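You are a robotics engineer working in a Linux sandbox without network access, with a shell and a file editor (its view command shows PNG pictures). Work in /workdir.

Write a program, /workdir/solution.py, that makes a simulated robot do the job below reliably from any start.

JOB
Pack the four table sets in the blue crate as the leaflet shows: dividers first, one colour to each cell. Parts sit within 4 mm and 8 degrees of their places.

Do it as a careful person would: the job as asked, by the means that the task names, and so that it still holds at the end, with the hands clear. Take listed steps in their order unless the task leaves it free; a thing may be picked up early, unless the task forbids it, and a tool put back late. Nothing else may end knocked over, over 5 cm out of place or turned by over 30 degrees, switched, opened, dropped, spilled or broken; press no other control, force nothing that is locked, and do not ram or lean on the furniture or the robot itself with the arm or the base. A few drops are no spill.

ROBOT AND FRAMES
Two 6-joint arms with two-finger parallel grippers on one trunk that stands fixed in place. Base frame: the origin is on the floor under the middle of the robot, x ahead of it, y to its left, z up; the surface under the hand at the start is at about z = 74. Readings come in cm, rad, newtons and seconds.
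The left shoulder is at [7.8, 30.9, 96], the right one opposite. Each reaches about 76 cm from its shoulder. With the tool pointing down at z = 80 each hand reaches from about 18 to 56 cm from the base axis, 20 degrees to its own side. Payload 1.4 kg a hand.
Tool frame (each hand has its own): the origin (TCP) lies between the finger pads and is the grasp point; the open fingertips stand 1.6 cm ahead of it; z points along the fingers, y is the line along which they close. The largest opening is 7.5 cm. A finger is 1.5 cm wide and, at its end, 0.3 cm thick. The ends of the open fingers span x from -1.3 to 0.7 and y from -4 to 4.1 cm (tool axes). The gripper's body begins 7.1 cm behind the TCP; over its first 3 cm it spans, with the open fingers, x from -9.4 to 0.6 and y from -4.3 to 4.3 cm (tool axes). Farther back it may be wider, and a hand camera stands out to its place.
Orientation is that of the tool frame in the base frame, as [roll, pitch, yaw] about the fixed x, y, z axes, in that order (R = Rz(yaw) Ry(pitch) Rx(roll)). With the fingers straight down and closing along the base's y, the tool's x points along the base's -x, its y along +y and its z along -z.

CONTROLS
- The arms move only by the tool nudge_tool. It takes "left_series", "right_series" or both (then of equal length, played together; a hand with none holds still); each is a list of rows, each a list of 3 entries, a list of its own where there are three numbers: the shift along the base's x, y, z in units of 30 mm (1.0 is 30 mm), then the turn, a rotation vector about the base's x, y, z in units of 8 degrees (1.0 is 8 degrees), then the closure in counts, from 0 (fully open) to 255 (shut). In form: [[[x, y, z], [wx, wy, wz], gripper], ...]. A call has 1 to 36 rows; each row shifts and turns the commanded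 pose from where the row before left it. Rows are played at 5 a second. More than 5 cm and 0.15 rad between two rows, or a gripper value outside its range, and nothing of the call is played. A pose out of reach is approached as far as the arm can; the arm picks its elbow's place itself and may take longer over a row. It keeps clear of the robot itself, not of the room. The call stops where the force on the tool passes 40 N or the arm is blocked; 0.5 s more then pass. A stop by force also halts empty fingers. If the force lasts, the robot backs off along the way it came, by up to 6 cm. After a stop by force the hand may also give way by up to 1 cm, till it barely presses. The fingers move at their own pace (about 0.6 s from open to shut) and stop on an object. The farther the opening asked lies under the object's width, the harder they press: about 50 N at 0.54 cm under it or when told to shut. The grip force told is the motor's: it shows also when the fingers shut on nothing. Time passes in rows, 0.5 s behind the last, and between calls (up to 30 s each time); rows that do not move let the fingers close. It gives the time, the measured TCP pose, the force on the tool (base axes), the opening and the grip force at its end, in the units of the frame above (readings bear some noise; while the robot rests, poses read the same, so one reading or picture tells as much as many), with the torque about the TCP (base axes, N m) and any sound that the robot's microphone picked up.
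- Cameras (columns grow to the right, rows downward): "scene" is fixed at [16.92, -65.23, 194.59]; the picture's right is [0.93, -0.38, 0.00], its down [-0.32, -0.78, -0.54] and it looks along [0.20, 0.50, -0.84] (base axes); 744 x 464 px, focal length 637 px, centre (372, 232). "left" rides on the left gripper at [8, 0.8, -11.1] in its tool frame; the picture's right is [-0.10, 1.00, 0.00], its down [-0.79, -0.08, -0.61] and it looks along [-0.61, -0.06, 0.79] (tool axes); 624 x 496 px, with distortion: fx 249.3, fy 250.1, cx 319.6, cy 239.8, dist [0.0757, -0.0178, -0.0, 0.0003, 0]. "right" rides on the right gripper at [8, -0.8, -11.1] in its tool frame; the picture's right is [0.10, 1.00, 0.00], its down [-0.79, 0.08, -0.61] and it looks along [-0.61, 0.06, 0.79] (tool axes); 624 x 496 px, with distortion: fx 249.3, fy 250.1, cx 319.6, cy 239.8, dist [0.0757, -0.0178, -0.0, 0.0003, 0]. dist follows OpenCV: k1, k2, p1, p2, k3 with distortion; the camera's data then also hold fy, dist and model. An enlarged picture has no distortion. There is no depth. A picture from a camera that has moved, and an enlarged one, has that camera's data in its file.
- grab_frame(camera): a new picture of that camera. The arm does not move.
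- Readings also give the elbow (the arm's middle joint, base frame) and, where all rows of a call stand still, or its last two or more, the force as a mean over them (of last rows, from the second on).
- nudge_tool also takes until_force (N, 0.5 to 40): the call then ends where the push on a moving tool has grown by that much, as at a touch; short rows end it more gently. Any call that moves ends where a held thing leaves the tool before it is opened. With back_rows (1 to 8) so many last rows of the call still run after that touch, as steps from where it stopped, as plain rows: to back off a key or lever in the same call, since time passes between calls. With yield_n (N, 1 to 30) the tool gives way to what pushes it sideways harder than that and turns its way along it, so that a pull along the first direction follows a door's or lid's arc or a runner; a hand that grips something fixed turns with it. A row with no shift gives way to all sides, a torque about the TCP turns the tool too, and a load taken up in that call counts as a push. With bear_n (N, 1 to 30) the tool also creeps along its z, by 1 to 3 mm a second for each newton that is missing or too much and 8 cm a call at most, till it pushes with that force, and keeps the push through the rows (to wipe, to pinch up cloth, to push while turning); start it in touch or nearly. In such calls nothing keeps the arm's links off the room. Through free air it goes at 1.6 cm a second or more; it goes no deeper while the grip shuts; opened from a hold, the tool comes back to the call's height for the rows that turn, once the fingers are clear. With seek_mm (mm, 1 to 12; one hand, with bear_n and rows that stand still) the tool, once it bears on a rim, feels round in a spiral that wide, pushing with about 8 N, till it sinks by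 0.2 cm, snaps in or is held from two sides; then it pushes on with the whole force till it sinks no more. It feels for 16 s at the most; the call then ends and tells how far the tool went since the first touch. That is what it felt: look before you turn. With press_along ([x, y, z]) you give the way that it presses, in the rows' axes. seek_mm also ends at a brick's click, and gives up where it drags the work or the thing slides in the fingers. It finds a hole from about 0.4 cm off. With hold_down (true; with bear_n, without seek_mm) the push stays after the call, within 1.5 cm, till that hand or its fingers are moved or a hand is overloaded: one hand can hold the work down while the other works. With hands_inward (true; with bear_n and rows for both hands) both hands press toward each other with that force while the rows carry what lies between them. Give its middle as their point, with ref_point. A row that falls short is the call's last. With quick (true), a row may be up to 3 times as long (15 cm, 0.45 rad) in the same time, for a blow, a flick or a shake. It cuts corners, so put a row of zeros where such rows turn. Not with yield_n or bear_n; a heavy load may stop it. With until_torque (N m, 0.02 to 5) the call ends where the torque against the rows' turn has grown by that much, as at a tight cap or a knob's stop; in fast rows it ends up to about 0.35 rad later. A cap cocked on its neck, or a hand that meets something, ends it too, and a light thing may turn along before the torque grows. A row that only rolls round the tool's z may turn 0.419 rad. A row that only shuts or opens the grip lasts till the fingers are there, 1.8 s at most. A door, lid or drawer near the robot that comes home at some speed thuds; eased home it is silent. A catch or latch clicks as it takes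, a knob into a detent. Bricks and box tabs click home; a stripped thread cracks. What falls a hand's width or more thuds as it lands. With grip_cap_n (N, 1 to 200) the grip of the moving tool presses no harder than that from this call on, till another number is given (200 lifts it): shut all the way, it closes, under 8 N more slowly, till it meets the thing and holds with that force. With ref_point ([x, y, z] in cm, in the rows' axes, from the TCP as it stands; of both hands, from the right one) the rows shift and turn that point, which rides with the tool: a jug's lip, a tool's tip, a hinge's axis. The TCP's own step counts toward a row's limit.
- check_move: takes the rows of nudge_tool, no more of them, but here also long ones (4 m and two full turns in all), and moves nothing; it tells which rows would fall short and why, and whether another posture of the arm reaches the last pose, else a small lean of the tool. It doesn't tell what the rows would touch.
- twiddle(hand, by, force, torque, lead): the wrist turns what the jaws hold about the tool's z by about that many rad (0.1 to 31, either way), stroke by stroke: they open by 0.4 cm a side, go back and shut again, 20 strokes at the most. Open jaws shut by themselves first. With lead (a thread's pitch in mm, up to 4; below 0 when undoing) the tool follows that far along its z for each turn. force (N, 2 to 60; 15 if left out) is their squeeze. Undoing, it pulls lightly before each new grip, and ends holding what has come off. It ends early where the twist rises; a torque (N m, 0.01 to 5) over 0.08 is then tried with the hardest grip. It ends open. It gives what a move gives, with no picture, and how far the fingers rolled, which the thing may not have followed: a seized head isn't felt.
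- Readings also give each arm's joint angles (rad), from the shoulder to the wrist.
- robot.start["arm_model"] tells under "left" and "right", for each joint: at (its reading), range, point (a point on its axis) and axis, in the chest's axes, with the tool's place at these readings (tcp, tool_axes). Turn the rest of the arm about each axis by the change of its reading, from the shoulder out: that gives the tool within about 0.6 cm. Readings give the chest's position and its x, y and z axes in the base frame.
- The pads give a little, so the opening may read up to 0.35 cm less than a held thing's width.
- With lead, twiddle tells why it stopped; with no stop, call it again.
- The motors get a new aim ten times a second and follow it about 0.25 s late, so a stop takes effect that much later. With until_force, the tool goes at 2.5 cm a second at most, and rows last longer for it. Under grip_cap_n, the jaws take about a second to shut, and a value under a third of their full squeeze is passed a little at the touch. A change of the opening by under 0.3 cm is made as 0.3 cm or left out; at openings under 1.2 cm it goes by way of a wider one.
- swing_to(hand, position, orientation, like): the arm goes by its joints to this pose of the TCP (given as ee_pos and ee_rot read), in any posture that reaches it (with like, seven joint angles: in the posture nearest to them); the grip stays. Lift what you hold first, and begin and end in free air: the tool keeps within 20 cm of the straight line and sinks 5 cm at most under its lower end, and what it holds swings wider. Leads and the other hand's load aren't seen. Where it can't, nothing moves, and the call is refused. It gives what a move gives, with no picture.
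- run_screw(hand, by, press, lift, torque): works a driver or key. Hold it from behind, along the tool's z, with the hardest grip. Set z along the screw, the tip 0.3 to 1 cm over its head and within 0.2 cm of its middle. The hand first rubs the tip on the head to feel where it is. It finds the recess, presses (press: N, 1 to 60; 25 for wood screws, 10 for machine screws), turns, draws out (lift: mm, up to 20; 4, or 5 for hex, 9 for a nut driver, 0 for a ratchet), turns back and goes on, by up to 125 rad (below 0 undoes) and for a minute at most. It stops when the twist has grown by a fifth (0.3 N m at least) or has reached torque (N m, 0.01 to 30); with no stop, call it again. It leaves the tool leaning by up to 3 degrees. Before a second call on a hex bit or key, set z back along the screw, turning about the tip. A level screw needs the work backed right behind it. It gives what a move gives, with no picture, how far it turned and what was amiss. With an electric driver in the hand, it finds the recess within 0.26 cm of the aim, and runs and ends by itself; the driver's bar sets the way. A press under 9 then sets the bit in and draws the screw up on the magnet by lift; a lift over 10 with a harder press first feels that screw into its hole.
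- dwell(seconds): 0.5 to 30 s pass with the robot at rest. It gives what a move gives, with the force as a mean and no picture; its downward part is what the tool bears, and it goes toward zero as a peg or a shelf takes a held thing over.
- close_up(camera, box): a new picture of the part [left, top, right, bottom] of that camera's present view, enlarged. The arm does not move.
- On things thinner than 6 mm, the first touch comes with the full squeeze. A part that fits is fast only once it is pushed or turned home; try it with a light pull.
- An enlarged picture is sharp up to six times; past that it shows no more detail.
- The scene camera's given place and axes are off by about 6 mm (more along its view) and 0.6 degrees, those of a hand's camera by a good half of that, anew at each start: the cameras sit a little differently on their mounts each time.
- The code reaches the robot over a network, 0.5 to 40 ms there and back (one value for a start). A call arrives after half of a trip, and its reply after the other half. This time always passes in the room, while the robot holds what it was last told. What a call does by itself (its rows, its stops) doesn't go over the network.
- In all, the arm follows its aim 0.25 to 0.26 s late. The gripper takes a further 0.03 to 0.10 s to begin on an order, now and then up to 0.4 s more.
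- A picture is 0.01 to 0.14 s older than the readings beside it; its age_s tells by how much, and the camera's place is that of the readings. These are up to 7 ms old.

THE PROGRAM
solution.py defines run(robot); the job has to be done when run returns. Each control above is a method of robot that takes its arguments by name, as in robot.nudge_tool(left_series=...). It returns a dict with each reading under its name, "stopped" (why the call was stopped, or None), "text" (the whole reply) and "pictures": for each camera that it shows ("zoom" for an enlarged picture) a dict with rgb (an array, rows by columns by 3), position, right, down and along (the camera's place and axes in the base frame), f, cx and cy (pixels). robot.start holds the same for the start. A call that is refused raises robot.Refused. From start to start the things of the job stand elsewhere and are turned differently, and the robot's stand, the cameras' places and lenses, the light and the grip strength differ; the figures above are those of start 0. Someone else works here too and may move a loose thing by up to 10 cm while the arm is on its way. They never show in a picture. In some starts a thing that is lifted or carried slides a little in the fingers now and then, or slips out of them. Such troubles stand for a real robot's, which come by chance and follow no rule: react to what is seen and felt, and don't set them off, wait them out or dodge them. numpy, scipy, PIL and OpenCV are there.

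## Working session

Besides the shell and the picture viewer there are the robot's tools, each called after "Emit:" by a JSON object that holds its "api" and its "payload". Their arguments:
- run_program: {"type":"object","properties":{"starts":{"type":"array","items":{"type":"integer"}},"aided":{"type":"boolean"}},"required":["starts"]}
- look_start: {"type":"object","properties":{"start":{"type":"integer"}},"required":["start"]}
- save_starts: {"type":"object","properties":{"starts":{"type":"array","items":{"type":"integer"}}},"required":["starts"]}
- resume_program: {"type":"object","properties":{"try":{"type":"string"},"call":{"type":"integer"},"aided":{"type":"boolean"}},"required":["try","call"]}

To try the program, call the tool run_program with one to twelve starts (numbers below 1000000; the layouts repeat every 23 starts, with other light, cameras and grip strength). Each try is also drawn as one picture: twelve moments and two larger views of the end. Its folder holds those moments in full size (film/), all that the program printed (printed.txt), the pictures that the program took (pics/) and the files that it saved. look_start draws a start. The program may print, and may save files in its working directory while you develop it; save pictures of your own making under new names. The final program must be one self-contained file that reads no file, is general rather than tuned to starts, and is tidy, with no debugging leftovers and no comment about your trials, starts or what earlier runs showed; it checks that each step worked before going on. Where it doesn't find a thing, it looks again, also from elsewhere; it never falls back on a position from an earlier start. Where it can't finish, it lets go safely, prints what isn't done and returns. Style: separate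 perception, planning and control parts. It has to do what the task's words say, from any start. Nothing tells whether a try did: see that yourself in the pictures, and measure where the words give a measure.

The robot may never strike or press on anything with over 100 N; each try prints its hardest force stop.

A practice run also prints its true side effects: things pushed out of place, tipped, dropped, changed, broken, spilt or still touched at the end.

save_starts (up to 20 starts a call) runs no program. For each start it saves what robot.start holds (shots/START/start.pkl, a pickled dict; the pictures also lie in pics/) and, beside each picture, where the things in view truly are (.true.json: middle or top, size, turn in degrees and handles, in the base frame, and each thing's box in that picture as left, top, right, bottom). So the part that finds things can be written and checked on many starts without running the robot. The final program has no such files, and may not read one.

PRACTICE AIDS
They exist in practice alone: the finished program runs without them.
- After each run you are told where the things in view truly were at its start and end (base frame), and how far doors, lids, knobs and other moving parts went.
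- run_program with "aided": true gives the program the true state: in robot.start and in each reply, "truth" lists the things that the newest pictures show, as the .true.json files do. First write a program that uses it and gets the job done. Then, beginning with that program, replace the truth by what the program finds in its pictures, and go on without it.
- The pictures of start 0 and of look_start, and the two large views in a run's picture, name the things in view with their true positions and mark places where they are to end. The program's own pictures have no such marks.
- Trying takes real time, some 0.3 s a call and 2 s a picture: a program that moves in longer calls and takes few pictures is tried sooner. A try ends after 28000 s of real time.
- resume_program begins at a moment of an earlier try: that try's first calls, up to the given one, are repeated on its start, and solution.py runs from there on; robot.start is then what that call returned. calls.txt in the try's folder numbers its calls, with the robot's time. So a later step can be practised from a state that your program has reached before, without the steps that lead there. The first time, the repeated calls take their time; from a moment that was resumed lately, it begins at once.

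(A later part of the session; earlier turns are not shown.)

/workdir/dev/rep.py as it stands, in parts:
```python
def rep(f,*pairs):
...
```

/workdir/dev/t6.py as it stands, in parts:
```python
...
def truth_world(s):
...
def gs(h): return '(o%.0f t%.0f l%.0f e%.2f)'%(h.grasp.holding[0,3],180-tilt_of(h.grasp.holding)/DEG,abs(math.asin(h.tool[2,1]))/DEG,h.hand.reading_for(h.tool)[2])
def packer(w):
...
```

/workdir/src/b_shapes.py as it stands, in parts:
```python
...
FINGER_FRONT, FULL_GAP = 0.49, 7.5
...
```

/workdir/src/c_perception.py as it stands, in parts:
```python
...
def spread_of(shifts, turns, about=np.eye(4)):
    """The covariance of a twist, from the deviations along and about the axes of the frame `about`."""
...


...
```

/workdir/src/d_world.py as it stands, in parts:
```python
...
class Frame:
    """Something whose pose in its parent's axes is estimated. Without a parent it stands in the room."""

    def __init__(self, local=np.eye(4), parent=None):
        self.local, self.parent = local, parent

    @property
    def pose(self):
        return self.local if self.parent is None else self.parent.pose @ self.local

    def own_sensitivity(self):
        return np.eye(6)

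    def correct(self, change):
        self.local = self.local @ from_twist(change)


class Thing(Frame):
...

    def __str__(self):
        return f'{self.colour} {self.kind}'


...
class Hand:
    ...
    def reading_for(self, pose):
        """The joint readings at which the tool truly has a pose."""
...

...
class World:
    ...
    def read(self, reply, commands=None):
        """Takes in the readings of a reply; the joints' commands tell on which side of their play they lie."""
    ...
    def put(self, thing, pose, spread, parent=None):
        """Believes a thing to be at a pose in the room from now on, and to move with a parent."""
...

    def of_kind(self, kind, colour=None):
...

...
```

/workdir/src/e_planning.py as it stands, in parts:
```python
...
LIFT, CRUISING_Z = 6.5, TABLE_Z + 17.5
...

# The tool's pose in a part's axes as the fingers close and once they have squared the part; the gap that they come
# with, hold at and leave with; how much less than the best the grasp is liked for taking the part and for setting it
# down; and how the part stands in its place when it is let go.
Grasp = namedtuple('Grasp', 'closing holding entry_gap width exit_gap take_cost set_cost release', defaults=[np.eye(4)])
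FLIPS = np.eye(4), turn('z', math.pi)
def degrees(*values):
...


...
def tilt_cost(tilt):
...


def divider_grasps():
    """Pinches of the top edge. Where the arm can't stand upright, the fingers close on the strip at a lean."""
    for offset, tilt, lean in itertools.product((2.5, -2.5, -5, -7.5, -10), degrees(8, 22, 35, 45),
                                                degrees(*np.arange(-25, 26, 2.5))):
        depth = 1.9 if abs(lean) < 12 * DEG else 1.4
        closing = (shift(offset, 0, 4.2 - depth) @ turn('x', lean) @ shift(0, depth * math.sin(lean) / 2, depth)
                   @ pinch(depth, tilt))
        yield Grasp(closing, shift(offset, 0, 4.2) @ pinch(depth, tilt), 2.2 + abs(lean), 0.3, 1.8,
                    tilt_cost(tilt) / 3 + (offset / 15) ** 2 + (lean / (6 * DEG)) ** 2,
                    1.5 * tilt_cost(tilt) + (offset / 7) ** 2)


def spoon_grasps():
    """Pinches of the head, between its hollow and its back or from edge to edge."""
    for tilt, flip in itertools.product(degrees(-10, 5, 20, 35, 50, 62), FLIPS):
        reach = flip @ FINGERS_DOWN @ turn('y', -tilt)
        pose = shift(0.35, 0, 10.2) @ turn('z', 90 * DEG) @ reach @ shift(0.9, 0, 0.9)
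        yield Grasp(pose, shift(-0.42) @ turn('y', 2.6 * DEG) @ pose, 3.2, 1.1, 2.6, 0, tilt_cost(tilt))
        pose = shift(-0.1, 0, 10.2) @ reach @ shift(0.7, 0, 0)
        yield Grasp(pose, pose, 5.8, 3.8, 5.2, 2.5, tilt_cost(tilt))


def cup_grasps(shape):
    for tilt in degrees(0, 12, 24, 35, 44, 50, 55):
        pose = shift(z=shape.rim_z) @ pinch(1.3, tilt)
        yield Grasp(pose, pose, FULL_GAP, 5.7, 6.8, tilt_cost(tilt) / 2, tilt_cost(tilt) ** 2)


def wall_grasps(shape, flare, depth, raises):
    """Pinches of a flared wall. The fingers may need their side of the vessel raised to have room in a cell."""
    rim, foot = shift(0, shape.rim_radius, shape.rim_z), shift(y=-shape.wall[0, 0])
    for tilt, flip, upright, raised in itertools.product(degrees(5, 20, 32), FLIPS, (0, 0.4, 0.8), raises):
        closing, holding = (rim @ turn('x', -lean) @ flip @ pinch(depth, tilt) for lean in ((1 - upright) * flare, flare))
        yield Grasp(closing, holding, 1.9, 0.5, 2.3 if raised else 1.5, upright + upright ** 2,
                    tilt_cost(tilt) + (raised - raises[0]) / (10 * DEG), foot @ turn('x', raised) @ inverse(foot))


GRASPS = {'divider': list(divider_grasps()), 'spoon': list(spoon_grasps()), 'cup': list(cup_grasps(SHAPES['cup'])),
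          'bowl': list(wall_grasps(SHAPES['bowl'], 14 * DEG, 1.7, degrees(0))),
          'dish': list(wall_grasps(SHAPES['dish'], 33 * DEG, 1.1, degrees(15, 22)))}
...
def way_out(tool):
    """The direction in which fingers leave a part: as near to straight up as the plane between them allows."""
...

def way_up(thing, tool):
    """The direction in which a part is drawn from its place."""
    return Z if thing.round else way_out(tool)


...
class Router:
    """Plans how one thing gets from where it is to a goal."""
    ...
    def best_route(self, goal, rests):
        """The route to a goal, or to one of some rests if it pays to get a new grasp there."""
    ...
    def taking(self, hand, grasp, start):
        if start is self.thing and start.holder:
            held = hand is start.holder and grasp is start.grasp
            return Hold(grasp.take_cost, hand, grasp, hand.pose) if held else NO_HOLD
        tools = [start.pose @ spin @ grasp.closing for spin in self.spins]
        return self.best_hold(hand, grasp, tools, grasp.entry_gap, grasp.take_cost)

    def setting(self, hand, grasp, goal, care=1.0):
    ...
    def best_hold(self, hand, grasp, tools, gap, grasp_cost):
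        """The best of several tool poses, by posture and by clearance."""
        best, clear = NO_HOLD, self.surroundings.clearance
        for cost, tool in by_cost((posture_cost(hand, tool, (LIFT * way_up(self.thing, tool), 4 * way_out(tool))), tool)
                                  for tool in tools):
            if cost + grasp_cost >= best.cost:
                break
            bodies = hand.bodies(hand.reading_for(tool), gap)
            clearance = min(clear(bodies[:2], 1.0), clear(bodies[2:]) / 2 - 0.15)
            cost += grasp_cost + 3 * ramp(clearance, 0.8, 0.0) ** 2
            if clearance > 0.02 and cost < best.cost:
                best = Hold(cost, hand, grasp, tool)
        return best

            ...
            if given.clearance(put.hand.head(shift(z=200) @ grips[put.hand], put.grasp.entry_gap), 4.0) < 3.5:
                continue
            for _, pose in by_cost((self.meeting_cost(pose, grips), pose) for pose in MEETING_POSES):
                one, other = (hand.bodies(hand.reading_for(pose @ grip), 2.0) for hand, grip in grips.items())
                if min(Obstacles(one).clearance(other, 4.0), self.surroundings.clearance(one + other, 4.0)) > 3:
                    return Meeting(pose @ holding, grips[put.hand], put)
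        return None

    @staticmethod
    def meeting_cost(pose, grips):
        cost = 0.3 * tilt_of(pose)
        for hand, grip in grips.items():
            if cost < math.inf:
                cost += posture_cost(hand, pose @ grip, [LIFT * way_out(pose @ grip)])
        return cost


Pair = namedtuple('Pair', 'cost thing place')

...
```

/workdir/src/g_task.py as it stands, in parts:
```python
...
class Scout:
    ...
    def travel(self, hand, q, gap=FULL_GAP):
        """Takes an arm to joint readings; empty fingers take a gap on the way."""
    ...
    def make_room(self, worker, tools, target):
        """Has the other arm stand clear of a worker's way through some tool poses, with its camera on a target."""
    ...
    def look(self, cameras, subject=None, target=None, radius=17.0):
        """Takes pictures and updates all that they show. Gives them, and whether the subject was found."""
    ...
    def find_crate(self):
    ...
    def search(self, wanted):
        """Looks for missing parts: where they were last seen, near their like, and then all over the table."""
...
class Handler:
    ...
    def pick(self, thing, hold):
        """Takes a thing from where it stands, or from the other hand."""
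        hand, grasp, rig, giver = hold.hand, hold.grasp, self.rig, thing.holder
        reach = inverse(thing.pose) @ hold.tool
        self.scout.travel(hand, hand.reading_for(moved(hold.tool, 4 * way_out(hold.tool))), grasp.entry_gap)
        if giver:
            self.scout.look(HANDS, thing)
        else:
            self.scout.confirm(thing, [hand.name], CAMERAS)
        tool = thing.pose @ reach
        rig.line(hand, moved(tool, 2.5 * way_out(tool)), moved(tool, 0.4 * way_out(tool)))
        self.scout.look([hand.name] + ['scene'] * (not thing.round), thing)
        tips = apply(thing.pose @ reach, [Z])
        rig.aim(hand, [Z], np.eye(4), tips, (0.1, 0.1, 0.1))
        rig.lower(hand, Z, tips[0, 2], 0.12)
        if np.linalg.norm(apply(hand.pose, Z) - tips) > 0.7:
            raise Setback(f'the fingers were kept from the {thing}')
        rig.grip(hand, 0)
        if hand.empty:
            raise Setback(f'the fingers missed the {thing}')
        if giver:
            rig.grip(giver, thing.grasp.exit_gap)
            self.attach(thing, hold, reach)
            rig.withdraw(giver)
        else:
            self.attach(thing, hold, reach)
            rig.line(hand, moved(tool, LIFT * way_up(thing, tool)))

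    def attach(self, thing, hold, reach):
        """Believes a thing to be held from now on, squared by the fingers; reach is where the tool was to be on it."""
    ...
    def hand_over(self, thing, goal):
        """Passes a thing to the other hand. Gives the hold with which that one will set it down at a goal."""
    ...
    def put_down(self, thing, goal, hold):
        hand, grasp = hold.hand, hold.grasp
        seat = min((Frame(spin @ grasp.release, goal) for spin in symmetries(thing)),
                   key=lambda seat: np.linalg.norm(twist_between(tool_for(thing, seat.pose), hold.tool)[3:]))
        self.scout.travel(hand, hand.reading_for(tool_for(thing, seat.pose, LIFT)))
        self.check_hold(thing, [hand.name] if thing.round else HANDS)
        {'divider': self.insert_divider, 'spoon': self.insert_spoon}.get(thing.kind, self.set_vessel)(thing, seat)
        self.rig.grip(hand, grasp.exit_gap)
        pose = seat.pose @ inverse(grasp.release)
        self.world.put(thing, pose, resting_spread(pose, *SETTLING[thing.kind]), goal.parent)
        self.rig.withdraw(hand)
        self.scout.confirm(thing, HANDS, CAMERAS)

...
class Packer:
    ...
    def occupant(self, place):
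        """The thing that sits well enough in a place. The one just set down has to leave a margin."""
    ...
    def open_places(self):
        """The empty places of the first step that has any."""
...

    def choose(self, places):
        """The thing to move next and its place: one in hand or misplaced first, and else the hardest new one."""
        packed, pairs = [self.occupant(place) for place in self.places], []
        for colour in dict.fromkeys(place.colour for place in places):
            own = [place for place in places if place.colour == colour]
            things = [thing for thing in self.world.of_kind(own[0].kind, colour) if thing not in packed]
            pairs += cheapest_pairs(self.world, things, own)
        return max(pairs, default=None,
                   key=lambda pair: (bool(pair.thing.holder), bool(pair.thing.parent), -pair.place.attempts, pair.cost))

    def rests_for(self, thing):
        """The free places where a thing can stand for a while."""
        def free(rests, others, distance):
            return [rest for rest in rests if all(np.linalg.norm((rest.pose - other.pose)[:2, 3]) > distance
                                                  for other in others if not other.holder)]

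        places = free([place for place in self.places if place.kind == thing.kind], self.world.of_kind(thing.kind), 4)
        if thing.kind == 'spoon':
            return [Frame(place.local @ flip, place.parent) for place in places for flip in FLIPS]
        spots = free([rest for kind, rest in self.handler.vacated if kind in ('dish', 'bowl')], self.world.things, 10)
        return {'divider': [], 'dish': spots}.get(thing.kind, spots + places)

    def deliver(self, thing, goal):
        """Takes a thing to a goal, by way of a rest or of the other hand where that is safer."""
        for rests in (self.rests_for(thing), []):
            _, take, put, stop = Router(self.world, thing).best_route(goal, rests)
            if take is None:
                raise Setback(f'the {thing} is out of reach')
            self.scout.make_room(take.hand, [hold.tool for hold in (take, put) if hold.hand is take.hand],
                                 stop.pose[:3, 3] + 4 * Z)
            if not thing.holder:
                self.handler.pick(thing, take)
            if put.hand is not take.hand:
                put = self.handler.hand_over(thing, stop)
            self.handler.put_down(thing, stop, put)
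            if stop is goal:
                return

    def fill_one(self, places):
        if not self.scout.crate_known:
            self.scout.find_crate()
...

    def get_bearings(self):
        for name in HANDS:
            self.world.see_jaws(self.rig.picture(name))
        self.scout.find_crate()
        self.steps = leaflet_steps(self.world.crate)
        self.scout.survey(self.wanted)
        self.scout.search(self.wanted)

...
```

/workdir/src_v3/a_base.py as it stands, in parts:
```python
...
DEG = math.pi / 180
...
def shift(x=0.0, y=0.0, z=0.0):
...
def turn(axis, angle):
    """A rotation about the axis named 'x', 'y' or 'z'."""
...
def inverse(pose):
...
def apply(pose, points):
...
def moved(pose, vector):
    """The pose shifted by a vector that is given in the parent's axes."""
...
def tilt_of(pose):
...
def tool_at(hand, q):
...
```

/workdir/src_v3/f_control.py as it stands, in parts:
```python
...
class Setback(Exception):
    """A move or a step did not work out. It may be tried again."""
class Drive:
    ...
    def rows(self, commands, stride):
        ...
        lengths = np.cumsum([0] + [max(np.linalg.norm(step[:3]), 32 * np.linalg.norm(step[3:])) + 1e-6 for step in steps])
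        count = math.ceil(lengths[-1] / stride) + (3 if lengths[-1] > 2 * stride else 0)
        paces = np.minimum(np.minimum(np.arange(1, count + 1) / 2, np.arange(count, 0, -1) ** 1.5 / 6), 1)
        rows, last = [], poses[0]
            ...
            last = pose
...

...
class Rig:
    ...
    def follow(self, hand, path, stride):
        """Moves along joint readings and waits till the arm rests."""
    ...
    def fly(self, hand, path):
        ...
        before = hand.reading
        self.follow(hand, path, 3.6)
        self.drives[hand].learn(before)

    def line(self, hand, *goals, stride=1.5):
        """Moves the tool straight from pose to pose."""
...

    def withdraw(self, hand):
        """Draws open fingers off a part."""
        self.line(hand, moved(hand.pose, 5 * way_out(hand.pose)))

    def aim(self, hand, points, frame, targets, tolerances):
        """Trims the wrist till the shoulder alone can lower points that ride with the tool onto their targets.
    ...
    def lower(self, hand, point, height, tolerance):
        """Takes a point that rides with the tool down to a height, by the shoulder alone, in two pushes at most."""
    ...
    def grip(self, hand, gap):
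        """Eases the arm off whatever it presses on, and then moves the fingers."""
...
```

View /workdir/dev/a.png

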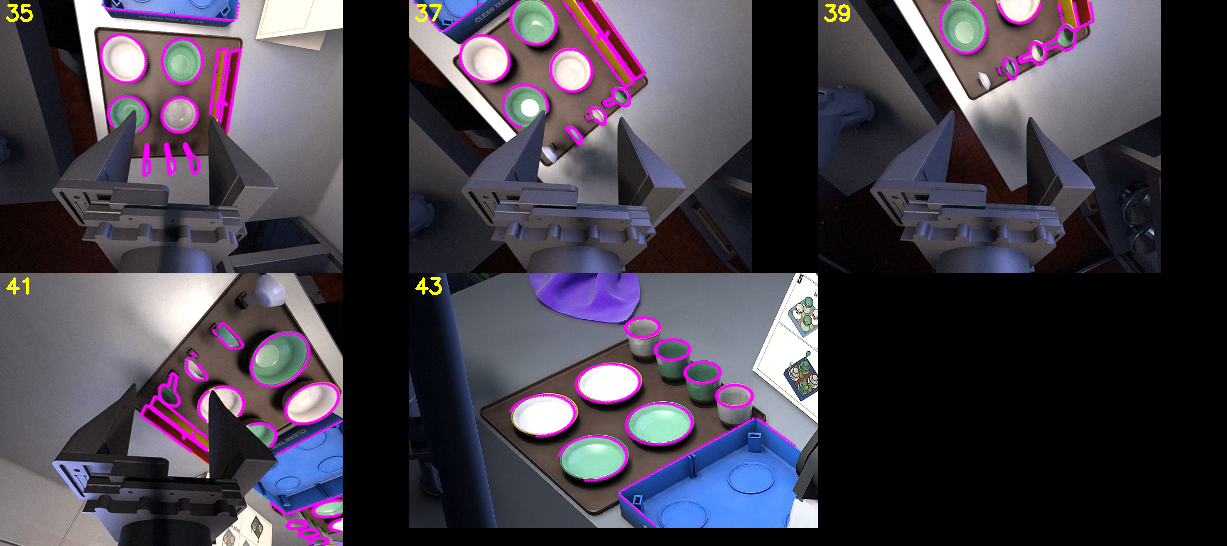

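```bash
cd /workdir; cat > /tmp/e.py <<'EOF'
exec(open('/workdir/dev/rep.py').read())
rep('d_world.py', '''    def __str__(self):
''', '''    @property
    def slack_pose(self):
        """The pose in which to take it. A spoon that leans in its pocket only comes out freely when upright."""
        pose = self.pose
        if self.kind != 'spoon' or self.holder or tilt_of(pose) > 12 * DEG:
            return pose
        return shift(*apply(pose, 1.5 * Z) - 1.5 * Z) @ turn('z', math.atan2(pose[1, 0], pose[0, 0]))

    def __str__(self):
''')
rep('e_planning.py', '''# The tool's pose in a part's axes as the fingers close and once they have squared the part; the gap that they come
# with, hold at and leave with; how much less than the best the grasp is liked for taking the part and for setting it
# down; and how the part stands in its place when it is let go.
Grasp = namedtuple('Grasp', 'closing holding entry_gap width exit_gap take_cost set_cost release', defaults=[np.eye(4)])''',
'''# The tool's pose in a part's axes as the fingers close and once they have squared the part; from how far they come;
# the gap that they come and leave with; how much less than the best the grasp is liked for taking the part and for
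# setting it down; and how the part stands in its place when it is let go.
Grasp = namedtuple('Grasp', 'closing holding standoff entry_gap exit_gap take_cost set_cost release',
                   defaults=[np.eye(4)])''',
"2.2 + abs(lean), 0.3, 1.8,", "4, 2.2 + abs(lean), 1.8,",
'''        pose = shift(0.35, 0, 10.2) @ turn('z', 90 * DEG) @ reach @ shift(0.9, 0, 0.9)
        yield Grasp(pose, shift(-0.42) @ turn('y', 2.6 * DEG) @ pose, 3.2, 1.1, 2.6, 0, tilt_cost(tilt))
''', '''        pose = shift(0.39, 0, 10.2) @ turn('y', 2.6 * DEG) @ turn('z', 90 * DEG) @ reach @ shift(0.9, 0, 0.9)
        yield Grasp(pose, pose, 6.5, 4.0, 3.6, 0, tilt_cost(tilt))
''', "pose, 5.8, 3.8, 5.2, 2.5,", "pose, 5.5, 6.8, 6.4, 1.8,", "pose, FULL_GAP, 5.7, 6.8,", "pose, 4, FULL_GAP, 6.8,",
"holding, 1.9, 0.5, 2.3 if", "holding, 4, 1.9, 2.3 if",
'''    return Z if thing.round else way_out(tool)''', '''    return way_out(tool) if thing.kind == 'divider' else Z''',
'''        tools = [start.pose @ spin @ grasp.closing for spin in self.spins]
''', '''        pose = start.slack_pose if start is self.thing else start.pose
        tools = [pose @ spin @ grasp.closing for spin in self.spins]
''', '''        for cost, tool in by_cost((posture_cost(hand, tool, (LIFT * way_up(self.thing, tool), 4 * way_out(tool))), tool)
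                                  for tool in tools):
''', '''        ways = [(LIFT * way_up(self.thing, tool), grasp.standoff * way_out(tool)) for tool in tools]
        for cost, tool in by_cost((posture_cost(hand, tool, way), tool) for tool, way in zip(tools, ways)):
''')
rep('f_control.py', "+ (3 if lengths[-1] > 2 * stride else 0)", "+ min(3, int(1.5 * lengths[-1] / stride))",
'''        self.follow(hand, path, 3.6)
''', '''        self.follow(hand, path, 3.6)
        self.expect(hand, path[-1], 1.5)
''',
'''    def withdraw(self, hand):
        """Draws open fingers off a part."""
        self.line(hand, moved(hand.pose, 5 * way_out(hand.pose)))
''', '''    @staticmethod
    def expect(hand, q, tolerance):
        """Makes sure that nothing has kept the tool from where some joint readings put it."""
        if np.linalg.norm((tool_at(hand.name, q) - tool_at(hand.name, hand.reading))[:3, 3]) > tolerance:
            raise Setback(f'the {hand.name} hand has met something')

    def withdraw(self, hand, distance):
        """Draws open fingers off a part."""
        self.line(hand, moved(hand.pose, distance * way_out(hand.pose)))
''')
rep('g_task.py', '''        reach = inverse(thing.pose) @ hold.tool
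        self.scout.travel(hand, hand.reading_for(moved(hold.tool, 4 * way_out(hold.tool))), grasp.entry_gap)
''', '''        reach, way = inverse(thing.slack_pose) @ hold.tool, way_out(hold.tool)
        self.scout.travel(hand, hand.reading_for(moved(hold.tool, grasp.standoff * way)), grasp.entry_gap)
''', '''        tool = thing.pose @ reach
        rig.line(hand, moved(tool, 2.5 * way_out(tool)), moved(tool, 0.4 * way_out(tool)))
        self.scout.look([hand.name] + ['scene'] * (not thing.round), thing)
        tips = apply(thing.pose @ reach, [Z])
        rig.aim(hand, [Z], np.eye(4), tips, (0.1, 0.1, 0.1))
        rig.lower(hand, Z, tips[0, 2], 0.12)
        if np.linalg.norm(apply(hand.pose, Z) - tips) > 0.7:
            raise Setback(f'the fingers were kept from the {thing}')
''', '''        tool = thing.slack_pose @ reach
        rig.line(hand, moved(tool, (grasp.standoff - 1) * way), moved(tool, 0.4 * way))
        rig.expect(hand, hand.reading_for(tool), 1.3)
        self.scout.look([hand.name] + ['scene'] * (not thing.round), thing)
        tool = thing.slack_pose @ reach
        rig.aim(hand, [Z], np.eye(4), apply(tool, [Z]), (0.1, 0.1, 0.1))
        rig.lower(hand, Z, apply(tool, Z)[2], 0.12)
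        rig.expect(hand, hand.reading_for(tool), 0.7)
''', '''            rig.grip(giver, thing.grasp.exit_gap)
            self.attach(thing, hold, reach)
            rig.withdraw(giver)
''', '''            given = thing.grasp
            rig.grip(giver, given.exit_gap)
            self.attach(thing, hold, reach)
            rig.withdraw(giver, given.standoff + 1)
''', "        self.rig.withdraw(hand)\n", "        self.rig.withdraw(hand, grasp.standoff + 0.5)\n")
EOF
python3 /tmp/e.py; cat dev/t6.py
```

```text
exec(open('/workdir/dev/h.py').read())
def truth_world(s):
    st=pickle.load(open(f'/workdir/shots/{s}/start.pkl','rb')); w=World(st)
    for t in json.load(open(f'/workdir/shots/{s}/pics/000_scene.true.json'))['things']:
        k,c,T=truth_pose(t); w.put(Thing(k,c),T,spread_of(.1,.01))
    w.crate=w.things[0]
    y=w.of_kind('divider','yellow')[0].pose@turn('z',90*DEG)
    if y[0,0]<0: y=y@turn('z',math.pi)
    for k,c,T in [('bowl',c,y@shift(a,b)) for c,a,b in(('white',-22,9.5),('green',-9.8,9.5),('green',-22,-2.3),('white',-9.8,-2.3))]+[('spoon',c,y@shift(a,-12.8)) for c,a in(('white',-23.85),('green',-18.25),('white',-12.65),('green',-7.05))]+[('cup','green',shift(*(a*w.of_kind('cup','white')[0].pose[:3,3]+(1-a)*w.of_kind('cup','white')[1].pose[:3,3]))) for a in(1/3,2/3)]:
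        if all(np.linalg.norm(t.pose[:3,3]-T[:3,3])>5 for t in w.of_kind(k,c)): w.put(Thing(k,c),T,spread_of(.1,.01))
    return w
def gs(h): return '(o%.0f t%.0f l%.0f e%.2f)'%(h.grasp.holding[0,3],180-tilt_of(h.grasp.holding)/DEG,abs(math.asin(h.tool[2,1]))/DEG,h.hand.reading_for(h.tool)[2])
def packer(w):
    p=Packer.__new__(Packer); p.world=w; p.steps=leaflet_steps(w.crate); p.latest=None; p.handler=Handler(w,None,None); return p
if __name__=='__main__':
  for s in map(int,sys.argv[1:]):
    w=truth_world(s); t0=time.time(); out=''; p=packer(w)
    while (pl:=p.open_places()):
        _,t,g=p.choose(pl); c=Router(w,t).best_route(g,p.rests_for(t))
        out+=' %s%s%.1f'%(t.kind[0],c.take.hand.name[0].upper() if c.take else '',c.cost)+'/R'*(c.stop is not g)
        if t.kind=='divider': out+=gs(c.take)+('H'+gs(c.put))*(c.put.hand is not c.take.hand)
        elif t.kind=='spoon' and c.take: out+='E'*(c.take.grasp.width>3)
        p.handler.vacated.append((t.kind,Frame(t.pose))); w.put(t,g.pose,spread_of(.1,.01),w.crate)
    print(s,w.crate.pose[:2,3].round(),out,'%.0fs'%(time.time()-t0),flush=True)
```

```bash
cd /workdir; python3 - <<'EOF'
s=open('dev/t6.py').read(); s=s[:s.index("if __name__")]+'''if __name__=='__main__':
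  for s in map(int,sys.argv[2:]):
    w=truth_world(s); t0=time.time(); out=''; p=packer(w)
    while (pl:=p.open_places()):
        _,t,g=p.choose(pl); o=' '+t.kind[0]
        if t.kind[:3] in sys.argv[1]:
          for rests in (p.rests_for(t),[]):
            c=Router(w,t).best_route(g,rests)
            if not c.take: o+='XXXX'; break
            o+='%s%.1f'%(c.take.hand.name[0].upper(),c.take.cost+c.put.cost)+'H'*(c.put.hand is not c.take.hand)
            if t.kind=='divider': o+=gs(c.take)+gs(c.put)*(c.put.hand is not c.take.hand)
            elif t.kind=='spoon': o+='e'*(c.take.grasp.entry_gap>5)
            elif t.kind=='cup': o+='t%.0f'%(180-tilt_of(c.take.grasp.holding)/DEG)
            if c.stop is g: break
            w.put(t,c.stop.pose,spread_of(.1,.01),c.stop.parent); o+='>'
          out+=o
        if t.parent is None: p.handler.vacated.append((t.kind,Frame(t.pose)))
        w.put(t,g.pose,spread_of(.1,.01),w.crate)
    print(s,w.crate.pose[:2,3].round().astype(int),out,'%.0fs'%(time.time()-t0),flush=True)
'''
open('dev/t6.py','w').write(s)
EOF
(python3 dev/t6.py cup,spo 0 1 2 3 4 5 6 7 8 9 10 11 > /tmp/o1 & python3 dev/t6.py cup,spo 12 13 14 15 16 17 18 19 20 21 22 > /tmp/o2; wait; cat /tmp/o1 /tmp/o2)
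```

```text
0 [44 12]  cL1.1t35 cL0.6t24 cL0.6t24 cL0.2t24 sR1.4>L0.8 sR3.1 sR2.7 sR0.0 2s
1 [44 27]  cL3.9t44 cL1.5t35 cL1.2t35 cL0.8t24 sR0.3>L1.5 sR3.2 sL2.0 sL1.2 3s
2 [51  7]  cL1.4t35 cL1.4t35 cL1.2t35 cL1.1t35 sR1.8e>L2.0 sR0.5>R2.1 sR1.6 sR0.0 3s
3 [40  7]  cL0.8t24 cL0.2t24 cL0.2t0 cL0.0t12 sR0.0>L2.6e sR0.0>L0.0 sR4.0 sR0.0 3s
4 [49 22]  cL1.8t50>L0.0t12 cL2.8t44 cL1.3t35 cL1.1t35 sR2.0e>L2.1e sXXXX sL3.4 sL2.2 4s
5 [50 22]  cL1.8t50>L0.0t12 cL2.8t44 cL1.3t35 cL1.1t35 sR2.1e>L2.1e sR3.9 sL3.2 sL2.0 4s
6 [44  7]  cL0.8t24 cL0.8t24 cL0.3t24 cL0.2t24 sR0.6>L0.8 sR0.0>R1.4 sR0.8 sR0.0 2s
7 [50 27]  cL3.7t55>L0.0t12 cL1.4t50>L0.0t12 cL3.1t44 cL1.1t35 sR3.3e>L2.6e sL1.4>L0.0 sL4.1e sL2.0 4s
8 [41 12]  cL1.2t35 cL1.1t35 cL1.1t35 cL0.2t24 sR0.7>L2.3 sR0.1>L0.0 sR1.4 sR0.0 3s
9 [44 12]  cL1.1t35 cL0.8t24 cL0.8t24 cL0.2t24 sR0.8>L0.8 sR0.3>L0.0 sR1.6 sR0.0 3s
10 [50  7]  cL1.4t35 cL1.2t35 cL1.1t35 cL1.1t35 sR1.8e>L1.0 sR0.8>R2.3 sR0.9 sR0.1 3s
11 [50 27]  cL3.7t55>L0.0t12 cL1.4t50>L0.0t12 cL3.1t44 cL1.1t35 sR2.9e>L2.6e sL4.6e sL1.1>L0.0 sL2.0 4s
12 [44 17]  cL1.1t35 cL0.9t24 cL0.8t24 cL0.2t24 sL3.4 sL3.2 sR2.4 sR1.1 3s
13 [44 22]  cL2.8t44 cL1.1t35 cL0.9t24 cL0.8t24 sL3.0 sR2.7 sR2.1 sL2.0 3s
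14 [50 12]  cL2.8t44 cL1.2t35 cL1.2t35 cL1.1t35 sR1.8e>L0.9 sR0.1>R3.4 sR1.8e>L0.1 sR0.1 3s
15 [43 22]  cL2.8t44 cL1.1t35 cL0.9t24 cL0.8t24 sR0.7>L0.0 sL2.8 sR2.2 sR2.1 3s
16 [54 27]  cL3.7t55>L0.0t12 cL1.4t50>L0.0t12 cL2.8t44 cL1.1t35 sR3.7e>L3.8e sL6.1e sL3.6 sL3.5 4s
17 [49 17]  cL1.1t35 cL0.8t24 cL0.2t24 cL0.2t24 sR3.9 sL3.4 sL2.9 sR1.7 3s
18 [40 12]  cL0.8t24 cL0.4t0 cL0.2t24 cL0.0t12 sR0.0>L0.0 sR0.0>L2.6e sR2.0 sR0.2 3s
19 [44 17]  cL1.1t35 cL0.8t24 cL0.8t24 cL0.5t24 sL3.3 sL3.2 sR2.5 sR1.1 3s
20 [50 22]  cL1.8t50>L0.0t12 cL2.8t44 cL1.3t35 cL1.1t35 sR2.1e>L2.1e sR4.1 sL3.2 sL2.0 4s
21 [44 27]  cL3.9t44 cL1.5t35 cL1.2t35 cL0.8t24 sR0.3>L1.5 sR3.2 sL1.9 sL1.2 3s
22 [44 22]  cL2.8t44 cL1.1t35 cL0.9t24 cL0.8t24 sL3.0 sR2.6 sR2.0 sL2.0 3s
```

```bash
cd /workdir; cat > /tmp/b.py <<'EOF'
exec(open('dev/t6.py').read().split("if __name__")[0])
for s in (4,16):
    w=truth_world(s); p=packer(w)
    while (pl:=p.open_places())[0].kind!='spoon':
        _,t,g=p.choose(pl); w.put(t,g.pose,spread_of(.1,.01),w.crate)
    G=GRASPS['spoon']
    print(' '*16,' '.join('%4s'%('e'*(g.entry_gap>5)+'%.0f'%(180-tilt_of(g.holding)/DEG)) for g in G))
    for t in w.of_kind('spoon')+pl:
        r=Router(w,t if isinstance(t,Thing) else w.of_kind('spoon')[0])
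        for h in w.hands.values():
            c=[(r.taking(h,g,t) if isinstance(t,Thing) else r.setting(h,g,t)).cost for g in G]
            if min(c)<99: print(t.colour[0],h.name[0],'%11s'%t.pose[:2,3].round().astype(int),' '.join('%4.1f'%x if x<99 else '   .' for x in c))
EOF
python3 /tmp/b.py
```

```text
                   10  e10   10  e10    6   e5    6   e5   20  e20   20  e20   35  e35   35  e35   50  e50   50  e50   62  e62   62  e62
w l   [ 38 -23]    .    .    .    .    .    .    .    .    .    .    .    .    .    .    .    .    .    .  0.2    .    .    .  0.0    .
w r   [ 38 -23]  0.0  2.7  0.0    .  0.0  1.8  0.1    .  0.0  1.8  0.8    .  0.0  1.8    .    .  0.1  1.9    .    .  1.3  3.0    .    .
g l   [ 44 -22]    .    .    .    .    .    .    .    .    .    .    .    .    .    .    .    .    .    .    .    .    .    .  0.2    .
g r   [ 44 -22]  0.4    .  0.0    .  0.1  1.8  0.2    .  0.0  1.8  0.7    .  0.0  1.9    .    .  0.0    .    .    .  0.8    .    .    .
w r   [ 50 -22]    .    .  0.7    .  1.2  2.2  1.3    .  0.7  1.8    .    .  0.6  1.9    .    .  0.8    .    .    .    .    .    .    .
g r   [ 55 -22]    .    .    .    .    .    .    .    .    .  1.8    .    .    .  3.1    .    .    .    .    .    .    .    .    .    .
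g l     [60 33]    .    .    .    .    .    .    .    .    .    .    .    .    .  0.8  1.7    .    .  2.0  2.0    .    .  4.7  3.2    .
w l     [60 11]    .    .    .    .    .    .    .    .    .    .    .    .    .  0.8    .    .    .  2.0    .    .  7.9  4.7    .    .
w r     [60 11]    .    .    .    .    .    .    .    .    .    .    .    .    .    .    .    .    .    .    .    .  3.2    .    .    .
w l     [38 33]    .    .  0.4  0.6    .    .  0.0  0.0    .    .  0.2  0.2    .    .  0.8  0.8    .    .  2.0  2.0    .    .  3.4  3.2
g l     [38 11]  1.6  0.4    .  0.5  0.0  0.3    .  0.0  0.2  1.5    .  0.2  0.8    .    .  0.8  2.0    .    .  2.0  3.4    .    .  3.6
g r     [38 11]    .    .    .    .    .    .    .    .    .    .    .  0.5    .    .    .  0.8    .    .    .  2.0    .    .    .  3.2
                   10  e10   10  e10    6   e5    6   e5   20  e20   20  e20   35  e35   35  e35   50  e50   50  e50   62  e62   62  e62
w l   [ 36 -18]    .    .    .    .    .    .    .    .    .    .    .    .    .    .  0.8    .    .  4.1  0.0    .    .  4.0  0.0    .
w r   [ 36 -18]  0.1  2.5  0.4    .  0.0  1.8  1.4    .  0.0  1.8    .    .  0.0  1.9    .    .  0.0  4.2    .    .  0.0  4.9    .    .
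g l   [ 42 -18]    .    .    .    .    .    .    .    .    .    .    .    .    .    .    .    .    .    .  0.0    .    .    .  0.0    .
g r   [ 42 -18]  0.6    .  0.2    .  0.0  1.8  0.9    .  0.0  1.8    .    .  0.0  1.9    .    .  0.0    .    .    .  0.0    .    .    .
w l   [ 48 -18]    .    .    .    .    .    .    .    .    .    .    .    .    .    .    .    .    .    .    .    .    .    .  0.3    .
w r   [ 48 -18]    .    .  0.2    .  0.8  2.0  0.9    .  0.1  1.8    .    .  0.0  1.9    .    .  0.0    .    .    .  0.0    .    .    .
g r   [ 53 -18]    .    .    .    .    .    .    .    .    .  1.8    .    .  1.4  3.2    .    .  0.3    .    .    .  0.2    .    .    .
g l     [65 38]    .    .    .    .    .    .    .    .    .    .    .    .    .    .    .    .    .  2.0    .    .    .  4.7  3.5    .
w l     [65 16]    .    .    .    .    .    .    .    .    .    .    .    .    .    .    .    .    .  2.0    .    .    .  4.7    .    .
w l     [43 38]    .    .  1.4  1.2    .    .  0.0  0.0    .    .  0.2  0.2    .    .  0.8  0.8    .    .  2.0  2.0    .    .  3.2  3.2
g l     [43 16]    .  1.1    .  1.3  0.0    .    .  0.0  0.2    .    .  0.2  0.8    .    .  0.8  2.0    .    .  2.0  3.2    .    .  3.2
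g r     [43 16]    .    .    .    .    .    .    .    .    .    .    .    .    .    .    .  1.4    .    .    .  2.0    .    .    .  3.2
```

```bash
cd /workdir; cat > /tmp/e.py <<'EOF'
exec(open('/workdir/dev/rep.py').read())
s=open('src/e_planning.py').read(); a=s.index("Pair = namedtuple"); b=s.index('# ---', a)
s=s[:a]+'''Errand = namedtuple('Errand', 'thing place route')


def share_out(world, things, places, rests):
    """Shares like things out among their places. One that is at a place already stays there."""
    costs, errands = np.zeros((len(things), len(places))), {}
    for (i, thing), (j, place) in itertools.product(enumerate(things), enumerate(places)):
        errands[i, j] = Errand(thing, place, Router(world, thing).best_route(place, rests))
        there = np.linalg.norm((thing.pose - place.pose)[:2, 3]) < 4
        costs[i, j] = min(30, errands[i, j].route.cost) - 20 * there
    return [errands[pair] for pair in zip(*linear_sum_assignment(costs))]


'''+s[b:]
open('src/e_planning.py','w').write(s)
rep('e_planning.py', "degrees(-10, 5, 20, 35, 50, 62)", "degrees(-10, 5, 20, 33, 43, 52, 62)")
s=open('src/g_task.py').read(); a=s.index("    def choose(self"); b=s.index('    def get_bearings')
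s=s[:a]+'''    def choose(self, places):
        """The next errand: for a thing in hand or misplaced first, and else the hardest new one that can be done."""
        packed, kind, errands = [self.occupant(place) for place in self.places], places[0].kind, []
        for colour in dict.fromkeys(place.colour for place in places):
            errands += share_out(self.world, [thing for thing in self.world.of_kind(kind, colour) if thing not in packed],
                                 [place for place in places if place.colour == colour], self.rests_for(kind))
        return max((errand for errand in errands if errand.route.take), default=None, key=lambda errand: (
            bool(errand.thing.holder), bool(errand.thing.parent), -errand.place.attempts,
            errand.route.stop is not errand.place, errand.route.cost))

    def rests_for(self, kind):
        """The free places where a thing of some kind can stand for a while."""
        def free(rests, others, distance):
            return [rest for rest in rests if all(np.linalg.norm((rest.pose - other.pose)[:2, 3]) > distance
                                                  for other in others if not other.holder)]

        places = free([place for place in self.places if place.kind == kind], self.world.of_kind(kind), 4)
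        if kind == 'spoon':
            return [Frame(place.local @ flip, place.parent) for place in places for flip in FLIPS]
        spots = free([rest for left, rest in self.handler.vacated if left in ('dish', 'bowl')], self.world.things, 10)
        return {'divider': [], 'dish': spots}.get(kind, spots + places)

    def carry(self, thing, route):
        _, take, put, stop = route
        self.scout.make_room(take.hand, [hold.tool for hold in (take, put) if hold.hand is take.hand],
                             stop.pose[:3, 3] + 4 * Z)
        if not thing.holder:
            self.handler.pick(thing, take)
        if put.hand is not take.hand:
            put = self.handler.hand_over(thing, stop)
        self.handler.put_down(thing, stop, put)

    def fill_one(self, places):
        if not self.scout.crate_known:
            self.scout.find_crate()
        missing = self.world.missing(self.wanted)
        if any(missing[place.kind, place.colour] for place in places):
            self.scout.search(self.wanted)
        thing, self.latest, route = self.choose(places) or (None, places[0], None)
        self.latest.attempts += 1
        if thing is None:
            raise Setback(f'no {places[0].colour} {places[0].kind} is within reach')
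        self.carry(thing, route)
        if route.stop is not self.latest and (route := Router(self.world, thing).best_route(self.latest, [])).take:
            self.carry(thing, route)

'''+s[b:]
open('src/g_task.py','w').write(s)
EOF
python3 /tmp/e.py; sed -i 's/_,t,g=p.choose(pl)/t,g,_=p.choose(pl)/; s/rests_for(t)/rests_for(t.kind)/' dev/t6.py
(python3 dev/t6.py bow,spo 0 1 2 3 4 5 6 7 8 9 10 11 > /tmp/o1 2>&1 & python3 dev/t6.py bow,spo 12 13 14 15 16 17 18 19 20 21 22 > /tmp/o2 2>&1; wait; cat /tmp/o1 /tmp/o2)
```

```text
0 [44 12]  bL0.0 bL0.0 bR0.0 bL0.0 sR0.4>L0.8 sR2.8 sR2.4 sR0.9 3s
1 [44 27]  bL0.0 bL0.0 bL0.0 bL0.0 sR0.3>L1.4 sR3.2 sL1.4 sL1.0 4s
2 [51  7]  bR0.0>L0.0 bL0.3 bR0.0 bR0.0 sR1.8e>L1.4 sR0.0>R2.3 sR1.6 sR0.0 8s
3 [40  7]  bR0.0 bL0.0 bL0.0 bR0.0 sR0.0>L2.5e sR0.0>R0.8 sR0.0>L0.0 sR0.0 4s
Traceback (most recent call last):
  File "/workdir/dev/t6.py", line 19, in <module>
    t,g,_=p.choose(pl); o=' '+t.kind[0]
    ^^^^^
TypeError: cannot unpack non-iterable NoneType object
12 [44 17]  bR0.8 bL0.0 bL0.0 bL0.0 sL3.4 sL2.9 sR1.6 sR1.1 4s
13 [44 22]  bL0.0 bL0.0 bL0.0 bL0.0 sR2.7 sL2.7 sR2.3 sL2.2 4s
14 [50 12]  bR0.9 bL0.5 bL0.0 bR0.0 sR0.1>R5.3 sR1.8e>L1.4 sR1.8e>L0.1 sR0.1 6s
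15 [43 22]  bL0.0 bL0.0 bL0.0 bL0.0 sL0.6>L0.0 sL2.3 sR2.2 sR1.8 4s
16 [54 27]  bL0.0 bL0.0 bL0.0 bL0.0 sR4.4e>L3.8e sL0.9>L4.0e sL3.5 sL1.4 9s
17 [49 17]  bL0.9 bL0.0 bL0.0 bL0.0 sR3.5 sL3.4 sL2.3 sR1.7 5s
18 [40 12]  bR0.0 bL0.0 bL0.0 bR0.0 sR0.2>L2.5e sR0.0>L0.0 sR1.8 sR0.0 4s
19 [44 17]  bR0.8 bL0.0 bL0.0 bL0.0 sL3.3 sL2.8 sR1.6 sR1.1 4s
20 [50 22]  bL0.9 bL0.0 bL0.0 bL0.0 sR2.1e>L2.1e sR4.1 sL3.2 sL2.2 7s
21 [44 27]  bL0.0 bL0.0 bL0.0 bL0.0 sR0.3>L1.4 sR3.2 sL1.4 sL1.0 4s
22 [44 22]  bL0.0 bL0.0 bL0.0 bL0.0 sL2.7 sR2.6 sR2.2 sL2.2 4s
```

```bash
cd /workdir; wc -l src/*.py dev/*; cat dev/build.sh; cat dev/rep.py
```

```text
     173 src/a_base.py
     196 src/b_shapes.py
     332 src/c_perception.py
     423 src/d_world.py
     414 src/e_planning.py
     178 src/f_control.py
     378 src/g_task.py
     114 src/z_dev.py
       2 dev/T11.npy
       0 dev/V.pkl
    3002 dev/a.png
      15 dev/an.py
   16122 dev/b.png
       1 dev/build.sh
    4190 dev/cal.pkl
      27 dev/cal.py
      31 dev/cal2.py
      37 dev/e.py
       1 dev/ev.sh
      23 dev/fr.py
      13 dev/fr2.py
      37 dev/geo.py
       6 dev/geo2.py
      49 dev/geo3.py
      13 dev/geo4.py
      27 dev/geo5.py
      35 dev/h.py
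      17 dev/k0.py
      14 dev/leaf.py
   18170 dev/leaflet.png
       1 dev/lg.sh
     107 dev/lib0.py
       5 dev/rep.py
      18 dev/rp.py
      21 dev/sheet.py
   18078 dev/sheet0.png
   17402 dev/sheet1.png
      15 dev/t1.py
      14 dev/t10.py
      15 dev/t11.py
      21 dev/t12.py
      15 dev/t13.py
      11 dev/t14.py
       9 dev/t15.py
      17 dev/t16.py
      19 dev/t17.py
      31 dev/t18.py
      38 dev/t19.py
      38 dev/t2.py
      14 dev/t20.py
      11 dev/t21.py
       8 dev/t3.py
      33 dev/t4.py
      50 dev/t5.py
      33 dev/t6.py
      17 dev/t7.py
      15 dev/t8.py
       6 dev/t9.py
      12 dev/tile.py
      19 dev/unw.py
      65 dev/vis0.py
  238163 dev/vs1.pkl
  195461 dev/vs2.pkl
       3 dev/x1.py
       9 dev/x2.py
      12 dev/x3.py
  513846 total
cd /workdir; if [ "$1" = final ]; then cat src/[a-y]_*.py > solution.py; else cat src/[a-z]_*.py $1 > solution.py; fi; python3 -c "import solution"; wc -l solution.py
def rep(f,*pairs):
    f='/workdir/src/'+f; s=open(f).read()
    for a,b in zip(pairs[::2],pairs[1::2]):
        assert s.count(a)==1,(s.count(a),a); s=s.replace(a,b)
    open(f,'w').write(s)
```

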